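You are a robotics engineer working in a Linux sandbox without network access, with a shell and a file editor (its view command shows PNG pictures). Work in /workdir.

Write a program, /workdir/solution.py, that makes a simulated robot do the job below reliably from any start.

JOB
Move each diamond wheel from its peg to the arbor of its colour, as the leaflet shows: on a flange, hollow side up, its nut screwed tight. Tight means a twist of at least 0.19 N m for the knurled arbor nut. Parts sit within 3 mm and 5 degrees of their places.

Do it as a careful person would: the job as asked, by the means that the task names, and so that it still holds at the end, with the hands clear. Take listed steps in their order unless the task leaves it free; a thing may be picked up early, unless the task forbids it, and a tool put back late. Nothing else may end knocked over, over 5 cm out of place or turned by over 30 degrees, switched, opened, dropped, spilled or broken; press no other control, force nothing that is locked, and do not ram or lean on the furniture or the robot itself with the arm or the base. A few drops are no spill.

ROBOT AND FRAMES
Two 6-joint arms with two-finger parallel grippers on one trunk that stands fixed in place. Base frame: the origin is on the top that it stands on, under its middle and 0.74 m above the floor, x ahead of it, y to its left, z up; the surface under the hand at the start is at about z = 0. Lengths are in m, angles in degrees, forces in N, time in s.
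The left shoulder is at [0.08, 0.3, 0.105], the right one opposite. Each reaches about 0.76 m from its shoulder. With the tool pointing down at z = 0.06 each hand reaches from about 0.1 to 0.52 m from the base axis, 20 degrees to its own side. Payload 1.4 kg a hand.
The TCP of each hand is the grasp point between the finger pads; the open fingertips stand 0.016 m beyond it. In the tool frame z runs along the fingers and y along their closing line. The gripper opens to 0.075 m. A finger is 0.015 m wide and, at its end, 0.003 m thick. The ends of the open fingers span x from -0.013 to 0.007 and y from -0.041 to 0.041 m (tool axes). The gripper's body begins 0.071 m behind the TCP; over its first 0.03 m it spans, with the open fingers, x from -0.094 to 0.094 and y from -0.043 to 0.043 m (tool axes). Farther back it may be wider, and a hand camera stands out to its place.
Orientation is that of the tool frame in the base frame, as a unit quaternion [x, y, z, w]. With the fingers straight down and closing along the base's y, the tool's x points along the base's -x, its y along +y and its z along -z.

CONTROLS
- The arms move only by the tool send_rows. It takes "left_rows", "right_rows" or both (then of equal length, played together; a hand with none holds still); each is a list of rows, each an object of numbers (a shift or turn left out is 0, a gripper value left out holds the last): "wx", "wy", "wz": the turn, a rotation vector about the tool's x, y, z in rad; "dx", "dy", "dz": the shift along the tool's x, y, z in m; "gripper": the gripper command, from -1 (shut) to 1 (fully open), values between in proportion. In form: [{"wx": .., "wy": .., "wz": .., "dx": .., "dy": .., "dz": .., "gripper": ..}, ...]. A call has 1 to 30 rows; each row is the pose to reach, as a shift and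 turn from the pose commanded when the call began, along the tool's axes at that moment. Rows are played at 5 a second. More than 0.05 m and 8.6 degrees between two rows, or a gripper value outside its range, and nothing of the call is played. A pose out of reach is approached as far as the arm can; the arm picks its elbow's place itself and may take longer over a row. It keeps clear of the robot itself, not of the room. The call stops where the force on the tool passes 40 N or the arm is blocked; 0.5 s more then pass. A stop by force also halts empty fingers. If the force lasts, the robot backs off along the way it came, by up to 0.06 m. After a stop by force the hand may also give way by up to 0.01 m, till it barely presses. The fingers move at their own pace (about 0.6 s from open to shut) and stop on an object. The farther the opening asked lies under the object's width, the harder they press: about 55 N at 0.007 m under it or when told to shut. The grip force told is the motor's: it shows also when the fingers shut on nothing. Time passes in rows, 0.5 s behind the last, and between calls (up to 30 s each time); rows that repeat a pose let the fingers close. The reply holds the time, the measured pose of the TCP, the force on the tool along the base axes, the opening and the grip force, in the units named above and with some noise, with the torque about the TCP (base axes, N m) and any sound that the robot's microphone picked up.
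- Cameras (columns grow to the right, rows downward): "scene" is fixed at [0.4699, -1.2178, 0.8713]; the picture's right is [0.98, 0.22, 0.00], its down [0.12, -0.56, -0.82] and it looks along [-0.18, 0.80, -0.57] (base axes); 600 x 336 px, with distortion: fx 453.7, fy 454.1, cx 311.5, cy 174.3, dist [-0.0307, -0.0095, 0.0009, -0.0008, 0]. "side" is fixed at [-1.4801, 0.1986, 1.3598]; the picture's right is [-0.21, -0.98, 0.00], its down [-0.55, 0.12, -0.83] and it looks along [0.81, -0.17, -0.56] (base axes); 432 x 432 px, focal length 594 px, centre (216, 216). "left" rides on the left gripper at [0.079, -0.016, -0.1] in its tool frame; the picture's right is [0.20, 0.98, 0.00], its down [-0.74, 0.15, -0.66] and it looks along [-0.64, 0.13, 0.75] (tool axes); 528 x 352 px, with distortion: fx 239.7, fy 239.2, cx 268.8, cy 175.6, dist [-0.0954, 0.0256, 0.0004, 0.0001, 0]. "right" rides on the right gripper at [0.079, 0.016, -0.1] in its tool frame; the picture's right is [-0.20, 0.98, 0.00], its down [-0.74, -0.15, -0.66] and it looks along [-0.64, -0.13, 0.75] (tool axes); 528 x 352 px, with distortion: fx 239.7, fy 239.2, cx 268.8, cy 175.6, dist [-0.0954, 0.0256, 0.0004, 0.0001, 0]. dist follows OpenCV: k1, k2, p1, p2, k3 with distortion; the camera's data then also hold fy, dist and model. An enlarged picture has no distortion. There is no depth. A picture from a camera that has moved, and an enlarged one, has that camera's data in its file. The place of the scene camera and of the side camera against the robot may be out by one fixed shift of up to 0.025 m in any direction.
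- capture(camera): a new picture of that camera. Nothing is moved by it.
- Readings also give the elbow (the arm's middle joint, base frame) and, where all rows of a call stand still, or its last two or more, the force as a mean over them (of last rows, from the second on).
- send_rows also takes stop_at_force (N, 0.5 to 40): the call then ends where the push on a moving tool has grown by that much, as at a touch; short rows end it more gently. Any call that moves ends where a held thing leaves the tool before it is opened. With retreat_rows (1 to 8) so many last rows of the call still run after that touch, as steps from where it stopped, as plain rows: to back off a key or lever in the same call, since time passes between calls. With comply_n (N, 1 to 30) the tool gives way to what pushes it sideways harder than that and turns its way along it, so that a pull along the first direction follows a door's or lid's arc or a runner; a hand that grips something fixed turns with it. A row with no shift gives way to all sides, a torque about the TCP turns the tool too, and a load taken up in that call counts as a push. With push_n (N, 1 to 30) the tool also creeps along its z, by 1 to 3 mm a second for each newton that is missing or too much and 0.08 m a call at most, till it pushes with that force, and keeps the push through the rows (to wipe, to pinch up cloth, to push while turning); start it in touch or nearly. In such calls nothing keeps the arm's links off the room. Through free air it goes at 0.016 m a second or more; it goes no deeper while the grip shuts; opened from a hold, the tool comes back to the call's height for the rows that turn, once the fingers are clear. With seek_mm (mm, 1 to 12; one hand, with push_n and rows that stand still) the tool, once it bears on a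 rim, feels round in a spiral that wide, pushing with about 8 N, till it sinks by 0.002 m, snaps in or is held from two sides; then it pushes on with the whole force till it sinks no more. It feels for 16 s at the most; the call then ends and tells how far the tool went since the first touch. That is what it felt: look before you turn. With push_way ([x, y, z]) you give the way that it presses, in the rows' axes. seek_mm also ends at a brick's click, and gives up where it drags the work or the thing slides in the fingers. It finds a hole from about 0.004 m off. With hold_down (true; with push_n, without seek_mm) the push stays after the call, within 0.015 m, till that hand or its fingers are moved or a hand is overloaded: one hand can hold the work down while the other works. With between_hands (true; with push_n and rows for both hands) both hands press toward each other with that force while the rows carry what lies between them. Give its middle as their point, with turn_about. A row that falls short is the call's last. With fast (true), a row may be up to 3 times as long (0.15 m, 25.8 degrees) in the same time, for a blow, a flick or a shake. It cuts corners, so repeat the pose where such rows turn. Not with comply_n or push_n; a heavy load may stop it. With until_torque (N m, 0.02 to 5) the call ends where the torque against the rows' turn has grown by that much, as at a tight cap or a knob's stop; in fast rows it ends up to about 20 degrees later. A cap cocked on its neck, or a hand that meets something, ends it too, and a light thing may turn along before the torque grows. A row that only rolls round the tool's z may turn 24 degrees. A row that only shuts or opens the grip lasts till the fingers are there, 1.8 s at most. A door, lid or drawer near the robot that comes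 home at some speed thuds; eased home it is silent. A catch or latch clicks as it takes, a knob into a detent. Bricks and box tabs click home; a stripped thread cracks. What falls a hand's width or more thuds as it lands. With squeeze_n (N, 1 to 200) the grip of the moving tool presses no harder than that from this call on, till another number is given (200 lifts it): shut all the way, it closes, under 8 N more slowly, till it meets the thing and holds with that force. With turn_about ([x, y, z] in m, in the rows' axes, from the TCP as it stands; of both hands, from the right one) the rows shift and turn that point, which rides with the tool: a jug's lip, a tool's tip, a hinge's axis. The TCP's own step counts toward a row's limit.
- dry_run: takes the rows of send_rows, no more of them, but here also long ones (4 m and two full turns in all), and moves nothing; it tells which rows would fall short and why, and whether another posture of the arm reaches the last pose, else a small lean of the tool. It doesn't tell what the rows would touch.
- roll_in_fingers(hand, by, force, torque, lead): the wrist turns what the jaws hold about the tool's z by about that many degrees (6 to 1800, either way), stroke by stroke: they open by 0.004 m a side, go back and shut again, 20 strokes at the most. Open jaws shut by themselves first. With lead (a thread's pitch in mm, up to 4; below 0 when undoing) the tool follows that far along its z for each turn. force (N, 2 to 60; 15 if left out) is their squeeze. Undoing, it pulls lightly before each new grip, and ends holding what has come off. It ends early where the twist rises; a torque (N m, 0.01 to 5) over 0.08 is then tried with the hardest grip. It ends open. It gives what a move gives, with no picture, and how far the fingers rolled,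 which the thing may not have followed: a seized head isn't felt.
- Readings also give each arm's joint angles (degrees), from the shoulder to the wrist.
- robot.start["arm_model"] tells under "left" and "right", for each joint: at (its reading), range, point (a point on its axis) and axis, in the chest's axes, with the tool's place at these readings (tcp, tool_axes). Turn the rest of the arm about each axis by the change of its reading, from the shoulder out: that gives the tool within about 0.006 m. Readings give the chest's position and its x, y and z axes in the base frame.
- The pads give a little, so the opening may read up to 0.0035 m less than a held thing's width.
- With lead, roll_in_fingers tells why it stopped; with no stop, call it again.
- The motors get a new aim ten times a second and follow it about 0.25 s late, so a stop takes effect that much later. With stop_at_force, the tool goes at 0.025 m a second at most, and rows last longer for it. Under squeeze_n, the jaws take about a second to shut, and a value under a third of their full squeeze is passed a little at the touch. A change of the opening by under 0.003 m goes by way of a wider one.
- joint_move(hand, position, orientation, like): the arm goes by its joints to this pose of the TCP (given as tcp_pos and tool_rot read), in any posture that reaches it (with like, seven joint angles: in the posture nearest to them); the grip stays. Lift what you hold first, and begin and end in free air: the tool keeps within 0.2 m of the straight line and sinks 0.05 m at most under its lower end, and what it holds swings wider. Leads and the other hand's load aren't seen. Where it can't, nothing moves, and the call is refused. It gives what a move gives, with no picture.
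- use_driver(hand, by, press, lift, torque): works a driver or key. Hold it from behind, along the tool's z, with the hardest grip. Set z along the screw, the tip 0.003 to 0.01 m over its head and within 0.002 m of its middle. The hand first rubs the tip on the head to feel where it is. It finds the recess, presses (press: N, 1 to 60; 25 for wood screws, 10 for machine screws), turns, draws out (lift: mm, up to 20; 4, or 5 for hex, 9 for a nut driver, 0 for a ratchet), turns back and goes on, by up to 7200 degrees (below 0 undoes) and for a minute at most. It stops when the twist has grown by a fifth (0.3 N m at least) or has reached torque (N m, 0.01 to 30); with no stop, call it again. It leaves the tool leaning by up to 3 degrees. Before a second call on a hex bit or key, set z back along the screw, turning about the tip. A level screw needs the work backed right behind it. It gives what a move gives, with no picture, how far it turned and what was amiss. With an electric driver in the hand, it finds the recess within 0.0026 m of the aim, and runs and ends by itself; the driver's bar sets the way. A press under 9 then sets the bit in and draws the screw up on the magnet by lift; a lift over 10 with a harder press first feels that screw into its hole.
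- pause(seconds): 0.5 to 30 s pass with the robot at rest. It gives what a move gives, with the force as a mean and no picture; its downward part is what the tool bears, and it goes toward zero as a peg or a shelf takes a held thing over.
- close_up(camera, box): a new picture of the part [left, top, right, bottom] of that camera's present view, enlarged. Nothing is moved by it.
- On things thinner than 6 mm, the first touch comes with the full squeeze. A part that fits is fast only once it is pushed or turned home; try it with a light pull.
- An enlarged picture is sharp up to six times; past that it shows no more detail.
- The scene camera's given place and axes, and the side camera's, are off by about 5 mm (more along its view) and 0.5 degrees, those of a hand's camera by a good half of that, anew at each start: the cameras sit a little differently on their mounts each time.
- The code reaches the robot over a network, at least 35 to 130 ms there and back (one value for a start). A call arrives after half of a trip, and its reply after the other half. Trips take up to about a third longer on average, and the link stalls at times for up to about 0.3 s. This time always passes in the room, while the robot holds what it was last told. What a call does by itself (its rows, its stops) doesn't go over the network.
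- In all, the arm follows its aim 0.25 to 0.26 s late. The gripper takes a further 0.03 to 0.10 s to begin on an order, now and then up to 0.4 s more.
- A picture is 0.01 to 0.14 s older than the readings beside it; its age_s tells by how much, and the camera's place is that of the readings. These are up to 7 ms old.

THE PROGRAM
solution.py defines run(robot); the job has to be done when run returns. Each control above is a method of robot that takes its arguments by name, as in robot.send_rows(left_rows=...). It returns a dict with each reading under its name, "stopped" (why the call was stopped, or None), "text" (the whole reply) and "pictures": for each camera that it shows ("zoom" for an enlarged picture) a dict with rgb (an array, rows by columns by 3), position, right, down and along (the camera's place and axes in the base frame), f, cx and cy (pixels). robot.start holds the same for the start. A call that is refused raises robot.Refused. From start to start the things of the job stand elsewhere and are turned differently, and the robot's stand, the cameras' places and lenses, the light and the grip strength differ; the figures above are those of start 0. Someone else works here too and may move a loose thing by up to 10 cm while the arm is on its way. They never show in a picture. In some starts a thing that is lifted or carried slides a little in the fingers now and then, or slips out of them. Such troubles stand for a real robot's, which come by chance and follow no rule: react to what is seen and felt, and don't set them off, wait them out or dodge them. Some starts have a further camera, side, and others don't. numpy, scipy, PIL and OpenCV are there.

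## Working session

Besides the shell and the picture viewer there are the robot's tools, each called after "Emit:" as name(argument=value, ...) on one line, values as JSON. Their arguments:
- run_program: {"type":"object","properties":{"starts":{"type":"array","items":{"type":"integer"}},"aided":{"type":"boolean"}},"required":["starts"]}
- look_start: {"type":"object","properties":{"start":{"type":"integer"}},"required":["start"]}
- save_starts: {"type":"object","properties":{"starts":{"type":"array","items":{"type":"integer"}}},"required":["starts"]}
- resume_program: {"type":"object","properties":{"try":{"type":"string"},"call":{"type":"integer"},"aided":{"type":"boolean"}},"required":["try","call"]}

Start 0 reads:
time: 0.0
left_tcp_pos: [0.3091, 0.2919, 0.1797]
left_tool_rot: [0.0, 0.967, -0.014, 0.253]
left_force: [0.1, -0.1, 0.1]
left_moment: [0.0, 0.0, 0.04]
left_gripper_width: 0.0749
left_grasp_force: 0.0
left_joint angles: [0.9, -21.2, 0.0, 111.3, 60.6, 88.8, 1.1]
left_elbow: [-0.0149, 0.301, 0.3508]
right_tcp_pos: [0.3994, -0.2936, 0.1222]
right_tool_rot: [0.003, 1.0, 0.008, -0.005]
right_force: [-0.4, 0.3, -0.1]
right_moment: [0.02, -0.02, 0.01]
right_gripper_width: 0.0749
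right_grasp_force: 0.0
right_joint angles: [0.5, 25.6, 0.0, 73.8, 81.1, 89.1, 0.9]
right_elbow: [0.194, -0.299, 0.3429]
chest position: [-0.0001, -0.0001, 0.1052]
chest axes: [[1.0, 0.0, 0.0], [0.0, 1.0, 0.0], [0.0, 0.0, 1.0]]
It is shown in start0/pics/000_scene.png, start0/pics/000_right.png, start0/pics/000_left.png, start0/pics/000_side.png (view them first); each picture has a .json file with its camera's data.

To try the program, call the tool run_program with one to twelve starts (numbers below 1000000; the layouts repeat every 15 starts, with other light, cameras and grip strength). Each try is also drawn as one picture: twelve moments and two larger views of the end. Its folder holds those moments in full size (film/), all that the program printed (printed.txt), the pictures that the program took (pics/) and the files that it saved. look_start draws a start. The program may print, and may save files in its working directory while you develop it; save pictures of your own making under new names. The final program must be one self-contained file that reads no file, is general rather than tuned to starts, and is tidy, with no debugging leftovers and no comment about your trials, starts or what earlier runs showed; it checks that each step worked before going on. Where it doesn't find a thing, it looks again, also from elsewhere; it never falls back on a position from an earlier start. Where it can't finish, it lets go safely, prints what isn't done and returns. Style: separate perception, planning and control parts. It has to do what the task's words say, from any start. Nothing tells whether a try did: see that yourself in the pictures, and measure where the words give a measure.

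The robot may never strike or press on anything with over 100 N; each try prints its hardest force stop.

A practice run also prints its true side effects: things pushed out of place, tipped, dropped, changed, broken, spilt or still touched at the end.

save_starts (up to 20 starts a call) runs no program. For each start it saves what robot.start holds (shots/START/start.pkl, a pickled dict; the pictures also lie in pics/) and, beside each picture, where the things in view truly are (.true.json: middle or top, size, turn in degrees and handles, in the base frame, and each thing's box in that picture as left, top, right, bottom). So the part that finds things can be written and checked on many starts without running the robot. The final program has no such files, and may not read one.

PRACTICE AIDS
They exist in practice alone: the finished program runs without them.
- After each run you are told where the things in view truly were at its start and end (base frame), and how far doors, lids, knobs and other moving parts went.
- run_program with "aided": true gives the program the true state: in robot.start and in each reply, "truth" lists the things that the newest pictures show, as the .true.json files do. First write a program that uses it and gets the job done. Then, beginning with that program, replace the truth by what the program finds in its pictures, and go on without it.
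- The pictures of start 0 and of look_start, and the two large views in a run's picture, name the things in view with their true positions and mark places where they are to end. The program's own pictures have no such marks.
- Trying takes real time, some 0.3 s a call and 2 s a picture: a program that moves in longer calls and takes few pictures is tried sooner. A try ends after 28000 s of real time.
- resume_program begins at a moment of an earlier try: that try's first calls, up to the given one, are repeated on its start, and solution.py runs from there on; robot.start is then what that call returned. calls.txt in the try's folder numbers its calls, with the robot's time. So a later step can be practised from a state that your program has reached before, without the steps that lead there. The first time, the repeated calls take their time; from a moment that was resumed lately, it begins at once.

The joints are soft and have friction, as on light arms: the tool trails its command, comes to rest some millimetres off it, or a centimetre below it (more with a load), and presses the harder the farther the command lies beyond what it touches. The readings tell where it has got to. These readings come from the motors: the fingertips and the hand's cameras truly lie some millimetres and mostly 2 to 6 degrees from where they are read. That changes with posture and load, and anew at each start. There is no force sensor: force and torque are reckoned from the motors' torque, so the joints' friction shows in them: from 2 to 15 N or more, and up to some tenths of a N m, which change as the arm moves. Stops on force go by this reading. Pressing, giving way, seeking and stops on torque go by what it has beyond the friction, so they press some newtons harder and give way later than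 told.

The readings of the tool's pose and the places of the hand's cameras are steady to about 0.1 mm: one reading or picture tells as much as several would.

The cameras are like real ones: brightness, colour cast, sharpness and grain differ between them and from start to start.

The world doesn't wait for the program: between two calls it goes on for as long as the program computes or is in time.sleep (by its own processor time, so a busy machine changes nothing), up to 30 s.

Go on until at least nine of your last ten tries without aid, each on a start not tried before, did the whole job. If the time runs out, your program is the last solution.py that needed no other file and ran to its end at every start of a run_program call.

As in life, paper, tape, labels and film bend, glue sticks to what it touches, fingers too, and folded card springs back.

```bash
cd /workdir; ls -laR . | head -50; for f in start0/pics/*.json; do echo $f; cat $f; echo; done; nproc; free -g; python3 -V
```

```text
.:
total 16
drwxr-xr-x  4 agent agent 4096 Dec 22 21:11 .
drwxr-xr-x 22 root  root  4096 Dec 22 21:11 ..
drwxr-xr-x  2 agent agent 4096 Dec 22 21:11 pics
drwxr-xr-x  3 agent agent 4096 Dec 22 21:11 start0

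./pics:
total 8
drwxr-xr-x 2 agent agent 4096 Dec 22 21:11 .
drwxr-xr-x 4 agent agent 4096 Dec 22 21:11 ..

./start0:
total 12
drwxr-xr-x 3 agent agent 4096 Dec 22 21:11 .
drwxr-xr-x 4 agent agent 4096 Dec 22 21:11 ..
drwxr-xr-x 2 agent agent 4096 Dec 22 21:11 pics

./start0/pics:
total 1132
drwxr-xr-x 2 agent agent   4096 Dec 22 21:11 .
drwxr-xr-x 3 agent agent   4096 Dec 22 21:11 ..
-rw-r--r-- 1 agent agent    276 Jan  1  1970 000_left.json
-rw-r--r-- 1 agent agent 249838 Jan  1  1970 000_left.png
-rw-r--r-- 1 agent agent    277 Jan  1  1970 000_right.json
-rw-r--r-- 1 agent agent 251693 Jan  1  1970 000_right.png
-rw-r--r-- 1 agent agent    276 Jan  1  1970 000_scene.json
-rw-r--r-- 1 agent agent 350376 Jan  1  1970 000_scene.png
-rw-r--r-- 1 agent agent    198 Jan  1  1970 000_side.json
-rw-r--r-- 1 agent agent 275014 Jan  1  1970 000_side.png
start0/pics/000_left.json
{"position": [0.1914, 0.278, 0.2296], "right": [-0.1689, 0.9777, -0.1244], "down": [0.3249, 0.1744, 0.9295], "along": [0.9306, 0.1165, -0.3471], "f": 239.7, "cx": 268.8, "cy": 175.6, "fy": 239.2, "dist": [-0.0954, 0.0256, 0.0004, 0.0001, 0], "model": "radial", "age_s": 0.099}
start0/pics/000_right.json
{"position": [0.3223, -0.2787, 0.223], "right": [0.2094, 0.9777, 0.0149], "down": [0.7448, -0.1693, 0.6454], "along": [0.6336, -0.1241, -0.7637], "f": 239.7, "cx": 268.8, "cy": 175.6, "fy": 239.2, "dist": [-0.0954, 0.0256, 0.0004, 0.0001, 0], "model": "radial", "age_s": 0.121}
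start0/pics/000_scene.json
{"position": [0.4699, -1.2178, 0.8713], "right": [0.976, 0.218, 0.0], "down": [0.1248, -0.5587, -0.8199], "along": [-0.1787, 0.8002, -0.5725], "f": 453.7, "cx": 311.5, "cy": 174.3, "fy": 454.1, "dist": [-0.0307, -0.0095, 0.0009, -0.0008, 0], "model": "radial", "age_s": 0.109}
start0/pics/000_side.json
{"position": [-1.4801, 0.1986, 1.3598], "right": [-0.2101, -0.9777, 0.0], "down": [-0.5453, 0.1172, -0.83], "along": [0.8115, -0.1744, -0.5578], "f": 593.5, "cx": 216.0, "cy": 216.0, "age_s": 0.093}
2
               total        used        free      shared  buff/cache   available
Mem:               3           0           3           0           0           3
Swap:              0           0           0
Python 3.13.15
```

View /workdir/start0/pics/000_scene.png

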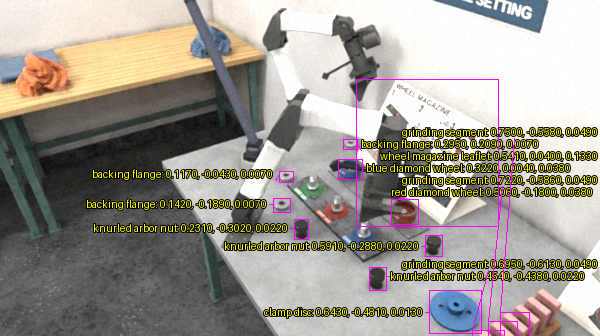

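View /workdir/start0/pics/000_right.png

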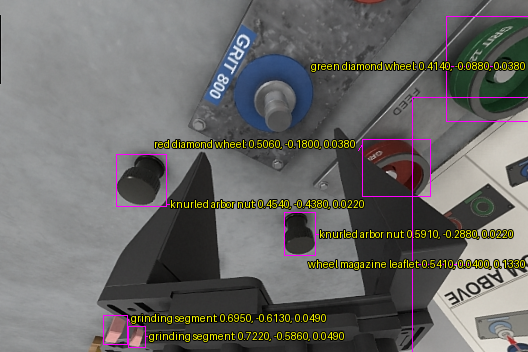

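View /workdir/start0/pics/000_left.png

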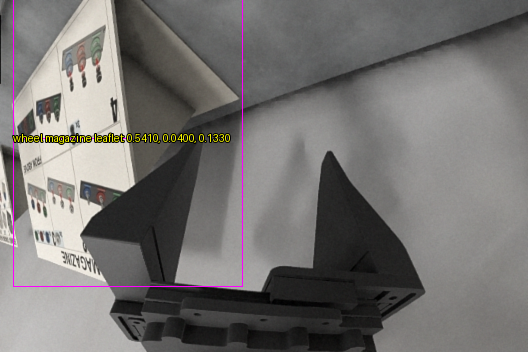

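View /workdir/start0/pics/000_side.png

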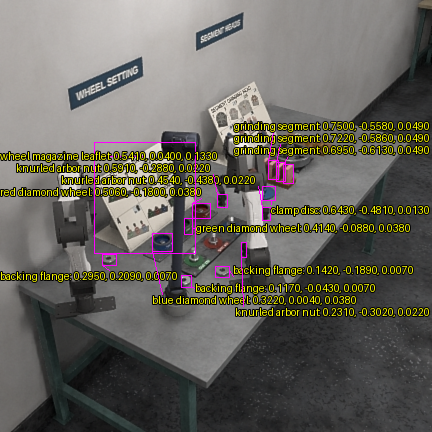

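Emit:
save_starts(starts=[0,1,2,3,4,5,6,7,8,9,10,11,12,13,14])

```text
shots/0: start.pkl, pics/000_scene.true.json, pics/000_right.true.json, pics/000_left.true.json, pics/000_side.true.json
shots/1: start.pkl, pics/000_scene.true.json, pics/000_right.true.json, pics/000_left.true.json, pics/000_side.true.json
shots/2: start.pkl, pics/000_scene.true.json, pics/000_right.true.json, pics/000_left.true.json, pics/000_side.true.json
shots/3: start.pkl, pics/000_scene.true.json, pics/000_right.true.json, pics/000_left.true.json, pics/000_side.true.json
shots/4: start.pkl, pics/000_scene.true.json, pics/000_right.true.json, pics/000_left.true.json, pics/000_side.true.json
shots/5: start.pkl, pics/000_scene.true.json, pics/000_right.true.json, pics/000_left.true.json, pics/000_side.true.json
shots/6: start.pkl, pics/000_scene.true.json, pics/000_right.true.json, pics/000_left.true.json, pics/000_side.true.json
shots/7: start.pkl, pics/000_scene.true.json, pics/000_right.true.json, pics/000_left.true.json, pics/000_side.true.json
shots/8: start.pkl, pics/000_scene.true.json, pics/000_right.true.json, pics/000_left.true.json, pics/000_side.true.json
shots/9: start.pkl, pics/000_scene.true.json, pics/000_right.true.json, pics/000_left.true.json, pics/000_side.true.json
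shots/10: start.pkl, pics/000_scene.true.json, pics/000_right.true.json, pics/000_left.true.json, pics/000_side.true.json
shots/11: start.pkl, pics/000_scene.true.json, pics/000_right.true.json, pics/000_left.true.json, pics/000_side.true.json
shots/12: start.pkl, pics/000_scene.true.json, pics/000_right.true.json, pics/000_left.true.json, pics/000_side.true.json
shots/13: start.pkl, pics/000_scene.true.json, pics/000_right.true.json, pics/000_left.true.json, pics/000_side.true.json
shots/14: start.pkl, pics/000_scene.true.json, pics/000_right.true.json, pics/000_left.true.json, pics/000_side.true.json
```

```bash
cd /workdir; ls -R shots/0; cat shots/0/pics/000_scene.true.json; echo; cat shots/0/pics/000_right.true.json; python3 -c "
import pickle
s=pickle.load(open('shots/0/start.pkl','rb'))
for k,v in s.items():
    if k!='pictures': print(k,':',v)
for c,p in s['pictures'].items():
    print(c,{k:(v if k!='rgb' else v.shape) for k,v in p.items()})
"; pip list 2>/dev/null
```

```text
shots/0:
pics
start.pkl

shots/0/pics:
000_left.json
000_left.png
000_left.true.json
000_right.json
000_right.png
000_right.true.json
000_scene.json
000_scene.png
000_scene.true.json
000_side.json
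000_side.png
000_side.true.json
{"time_s": 0.0, "things": [{"name": "backing flange", "centre": [0.295, 0.209, 0.007], "size": [0.05, 0.05, 0.014], "yaw": 123.0, "tilt": 0, "foot_top_z": [0.0, 0.014], "box": [343, 139, 357, 149]}, {"name": "green diamond wheel", "centre": [0.414, -0.088, 0.038], "size": [0.075, 0.075, 0.028], "yaw": -45.0, "tilt": 0, "foot_top_z": [0.024, 0.052]}, {"name": "backing flange", "centre": [0.142, -0.189, 0.007], "size": [0.05, 0.05, 0.014], "yaw": 21.0, "tilt": 0, "foot_top_z": [0.0, 0.014], "box": [273, 198, 290, 212]}, {"name": "red diamond wheel", "centre": [0.506, -0.18, 0.038], "size": [0.075, 0.075, 0.028], "yaw": -45.0, "tilt": 0, "foot_top_z": [0.024, 0.052], "box": [391, 199, 418, 224]}, {"name": "backing flange", "centre": [0.117, -0.043, 0.007], "size": [0.05, 0.05, 0.014], "yaw": 101.0, "tilt": 0, "foot_top_z": [0.0, 0.014], "box": [279, 171, 293, 182]}, {"name": "blue diamond wheel", "centre": [0.322, 0.004, 0.038], "size": [0.075, 0.075, 0.028], "yaw": -45.0, "tilt": 0, "foot_top_z": [0.024, 0.052], "box": [338, 159, 362, 179]}, {"name": "knurled arbor nut", "centre": [0.454, -0.438, 0.022], "size": [0.038, 0.038, 0.044], "yaw": -40.0, "tilt": 0, "foot_top_z": [0.0, 0.044], "box": [369, 267, 386, 290]}, {"name": "knurled arbor nut", "centre": [0.231, -0.302, 0.022], "size": [0.038, 0.038, 0.044], "yaw": 4.0, "tilt": 0, "foot_top_z": [0.0, 0.044], "box": [294, 219, 308, 239]}, {"name": "knurled arbor nut", "centre": [0.591, -0.288, 0.022], "size": [0.038, 0.038, 0.044], "yaw": 117.0, "tilt": 0, "foot_top_z": [0.0, 0.044], "box": [425, 235, 442, 256]}, {"name": "clamp disc", "centre": [0.643, -0.481, 0.013], "size": [0.115, 0.115, 0.026], "yaw": -5.0, "tilt": 0, "foot_top_z": [0.0, 0.026], "box": [429, 290, 481, 333]}, {"name": "wheel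 magazine leaflet", "centre": [0.541, 0.04, 0.133], "size": [0.42, 0.193, 0.265], "yaw": -46.0, "tilt": 0, "foot_top_z": [0.0, 0.265], "box": [356, 79, 498, 226]}, {"name": "grinding segment", "centre": [0.695, -0.613, 0.049], "size": [0.018, 0.05, 0.085], "yaw": 45.0, "tilt": 0, "foot_top_z": [0.006, 0.091], "box": [472, 330, 504, 353]}, {"name": "grinding segment", "centre": [0.722, -0.586, 0.049], "size": [0.018, 0.05, 0.085], "yaw": 45.0, "tilt": 0, "foot_top_z": [0.006, 0.091], "box": [488, 321, 517, 353]}, {"name": "grinding segment", "centre": [0.75, -0.558, 0.049], "size": [0.018, 0.05, 0.085], "yaw": 45.0, "tilt": 0, "foot_top_z": [0.006, 0.091], "box": [500, 312, 529, 353]}]}
{"time_s": 0.0, "things": [{"name": "backing flange", "centre": [0.295, 0.209, 0.007], "size": [0.05, 0.05, 0.014], "yaw": 123.0, "tilt": 0, "foot_top_z": [0.0, 0.014]}, {"name": "green diamond wheel", "centre": [0.414, -0.088, 0.038], "size": [0.075, 0.075, 0.028], "yaw": -45.0, "tilt": 0, "foot_top_z": [0.024, 0.052], "box": [446, 16, 538, 121]}, {"name": "backing flange", "centre": [0.142, -0.189, 0.007], "size": [0.05, 0.05, 0.014], "yaw": 21.0, "tilt": 0, "foot_top_z": [0.0, 0.014]}, {"name": "red diamond wheel", "centre": [0.506, -0.18, 0.038], "size": [0.075, 0.075, 0.028], "yaw": -45.0, "tilt": 0, "foot_top_z": [0.024, 0.052], "box": [362, 139, 430, 196]}, {"name": "backing flange", "centre": [0.117, -0.043, 0.007], "size": [0.05, 0.05, 0.014], "yaw": 101.0, "tilt": 0, "foot_top_z": [0.0, 0.014]}, {"name": "blue diamond wheel", "centre": [0.322, 0.004, 0.038], "size": [0.075, 0.075, 0.028], "yaw": -45.0, "tilt": 0, "foot_top_z": [0.024, 0.052]}, {"name": "knurled arbor nut", "centre": [0.454, -0.438, 0.022], "size": [0.038, 0.038, 0.044], "yaw": -40.0, "tilt": 0, "foot_top_z": [0.0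, 0.044], "box": [116, 154, 166, 206]}, {"name": "knurled arbor nut", "centre": [0.231, -0.302, 0.022], "size": [0.038, 0.038, 0.044], "yaw": 4.0, "tilt": 0, "foot_top_z": [0.0, 0.044]}, {"name": "knurled arbor nut", "centre": [0.591, -0.288, 0.022], "size": [0.038, 0.038, 0.044], "yaw": 117.0, "tilt": 0, "foot_top_z": [0.0, 0.044], "box": [284, 212, 315, 255]}, {"name": "clamp disc", "centre": [0.643, -0.481, 0.013], "size": [0.115, 0.115, 0.026], "yaw": -5.0, "tilt": 0, "foot_top_z": [0.0, 0.026]}, {"name": "wheel magazine leaflet", "centre": [0.541, 0.04, 0.133], "size": [0.42, 0.193, 0.265], "yaw": -46.0, "tilt": 0, "foot_top_z": [0.0, 0.265], "box": [412, 97, 539, 359]}, {"name": "grinding segment", "centre": [0.695, -0.613, 0.049], "size": [0.018, 0.05, 0.085], "yaw": 45.0, "tilt": 0, "foot_top_z": [0.006, 0.091], "box": [103, 315, 127, 344]}, {"name": "grinding segment", "centre": [0.722, -0.586, 0.049], "size": [0.018, 0.05, 0.085], "yaw": 45.0, "tilt": 0, "foot_top_z": [0.006, 0.091], "box": [128, 326, 145, 347]}, {"name": "grinding segment", "centre": [0.75, -0.558, 0.049], "size": [0.018, 0.05, 0.085], "yaw": 45.0, "tilt": 0, "foot_top_z": [0.006, 0.091]}]}stopped : None
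text : time: 0.0
left_tcp_pos: [0.3091, 0.2919, 0.1797]
left_tool_rot: [0.0, 0.967, -0.014, 0.253]
left_force: [0.1, -0.1, 0.1]
left_moment: [0.0, 0.0, 0.04]
left_gripper_width: 0.0749
left_grasp_force: 0.0
left_joint angles: [0.9, -21.2, 0.0, 111.3, 60.6, 88.8, 1.1]
left_elbow: [-0.0149, 0.301, 0.3508]
right_tcp_pos: [0.3994, -0.2936, 0.1222]
right_tool_rot: [0.003, 1.0, 0.008, -0.005]
right_force: [-0.4, 0.3, -0.1]
right_moment: [0.02, -0.02, 0.01]
right_gripper_width: 0.0749
right_grasp_force: 0.0
right_joint angles: [0.5, 25.6, 0.0, 73.8, 81.1, 89.1, 0.9]
right_elbow: [0.194, -0.299, 0.3429]
chest position: [-0.0001, -0.0001, 0.1052]
chest axes: [[1.0, 0.0, 0.0], [0.0, 1.0, 0.0], [0.0, 0.0, 1.0]]
time : 0.0
left_tcp_pos : [0.3091, 0.2919, 0.1797]
left_tool_rot : [0.0, 0.967, -0.014, 0.253]
left_force : [0.1, -0.1, 0.1]
left_moment : [0.0, 0.0, 0.04]
left_gripper_width : 0.0749
left_grasp_force : 0.0
left_joint angles : [0.9, -21.2, 0.0, 111.3, 60.6, 88.8, 1.1]
left_elbow : [-0.0149, 0.301, 0.3508]
right_tcp_pos : [0.3994, -0.2936, 0.1222]
right_tool_rot : [0.003, 1.0, 0.008, -0.005]
right_force : [-0.4, 0.3, -0.1]
right_moment : [0.02, -0.02, 0.01]
right_gripper_width : 0.0749
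right_grasp_force : 0.0
right_joint angles : [0.5, 25.6, 0.0, 73.8, 81.1, 89.1, 0.9]
right_elbow : [0.194, -0.299, 0.3429]
chest position : [-0.0001, -0.0001, 0.1052]
chest axes : [[1.0, 0.0, 0.0], [0.0, 1.0, 0.0], [0.0, 0.0, 1.0]]
arm_model : {'left': {'at': [0.88, -21.16, 0.0, 111.25, 60.57, 88.84, 1.12], 'range': [[-148.0, 173.0], [-88.0, 118.0], [0.0, 0.0], [2.0, 175.0], [-88.0, 88.0], [2.0, 178.0], [-118.0, 118.0]], 'point': [[0.06, 0.3, -0.0409], [0.08, 0.2997, 0.0], [0.08, 0.2997, 0.0], [-0.0153, 0.3011, 0.2462], [0.2298, 0.2974, 0.3059], [0.3005, 0.2963, 0.2607], [0.2833, 0.2959, 0.2106]], 'axis': [[0.0, 0.0, -1.0], [0.0153, 0.9999, 0.0], [0.0, 0.0, 0.0], [0.0153, 0.9999, 0.0], [0.0153, 0.9999, 0.0], [0.8716, -0.0134, 0.49], [-0.4896, 0.0278, 0.8715]], 'slides': [False, False, False, False, False, False, False], 'tcp': [0.3091, 0.2919, 0.0749], 'tool_axes': [[-0.8719, -0.0062, -0.4896], [0.0082, 0.9996, -0.0273], [0.4896, -0.0278, -0.8715]]}, 'right': {'at': [0.53, 25.61, 0.0, 73.84, 81.12, 89.07, 0.87], 'range': [[-148.0, 173.0], [-88.0, 118.0], [0.0, 0.0], [2.0, 175.0], [-88.0, 88.0], [2.0, 178.0], [-118.0, 118.0]], 'point': [[0.06, -0.3, -0.0409], [0.08, -0.2998, 0.0], [0.08, -0.2998, 0.0], [0.1941, -0.2987, 0.2381], [0.4456, -0.2964, 0.257], [0.4844, -0.2961, 0.1827], [0.4445, -0.2959, 0.1478]], 'axis': [[0.0, 0.0, 1.0], [-0.0092, 1.0, 0.0], [0.0, 0.0, 0.0], [-0.0092, 1.0, 0.0], [-0.0092, 1.0, 0.0], [-0.9999, -0.0092, 0.01], [-0.0101, 0.0161, -0.9998]], 'slides': [False, False, False, False, False, False, False], 'tcp': [0.3992, -0.2935, 0.0172], 'tool_axes': [[-0.9999, 0.006, 0.0102], [0.0062, 0.9999, 0.0161], [-0.0101, 0.0161, -0.9998]]}}
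scene {'position': array([ 0.4699, -1.2178,  0.8713]), 'right': array([0.976, 0.218, 0.   ]), 'down': array([ 0.1248, -0.5587, -0.8199]), 'along': array([-0.1787,  0.8002, -0.5725]), 'f': 453.7, 'cx': 311.5, 'cy': 174.3, 'fy': 454.1, 'dist': array([-0.0307, -0.0095,  0.0009, -0.0008,  0.    ]), 'model': 'radial', 'age_s': 0.109, 'rgb': (336, 600, 3)}
right {'position': array([ 0.3223, -0.2787,  0.223 ]), 'right': array([0.2094, 0.9777, 0.0149]), 'down': array([ 0.7448, -0.1693,  0.6454]), 'along': array([ 0.6336, -0.1241, -0.7637]), 'f': 239.7, 'cx': 268.8, 'cy': 175.6, 'fy': 239.2, 'dist': array([-0.0954,  0.0256,  0.0004,  0.0001,  0.    ]), 'model': 'radial', 'age_s': 0.121, 'rgb': (352, 528, 3)}
left {'position': array([0.1914, 0.278 , 0.2296]), 'right': array([-0.1689,  0.9777, -0.1244]), 'down': array([0.3249, 0.1744, 0.9295]), 'along': array([ 0.9306,  0.1165, -0.3471]), 'f': 239.7, 'cx': 268.8, 'cy': 175.6, 'fy': 239.2, 'dist': array([-0.0954,  0.0256,  0.0004,  0.0001,  0.    ]), 'model': 'radial', 'age_s': 0.099, 'rgb': (352, 528, 3)}
side {'position': array([-1.4801,  0.1986,  1.3598]), 'right': array([-0.2101, -0.9777,  0.    ]), 'down': array([-0.5453,  0.1172, -0.83  ]), 'along': array([ 0.8115, -0.1744, -0.5578]), 'f': 593.5, 'cx': 216.0, 'cy': 216.0, 'age_s': 0.093, 'rgb': (432, 432, 3)}
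```

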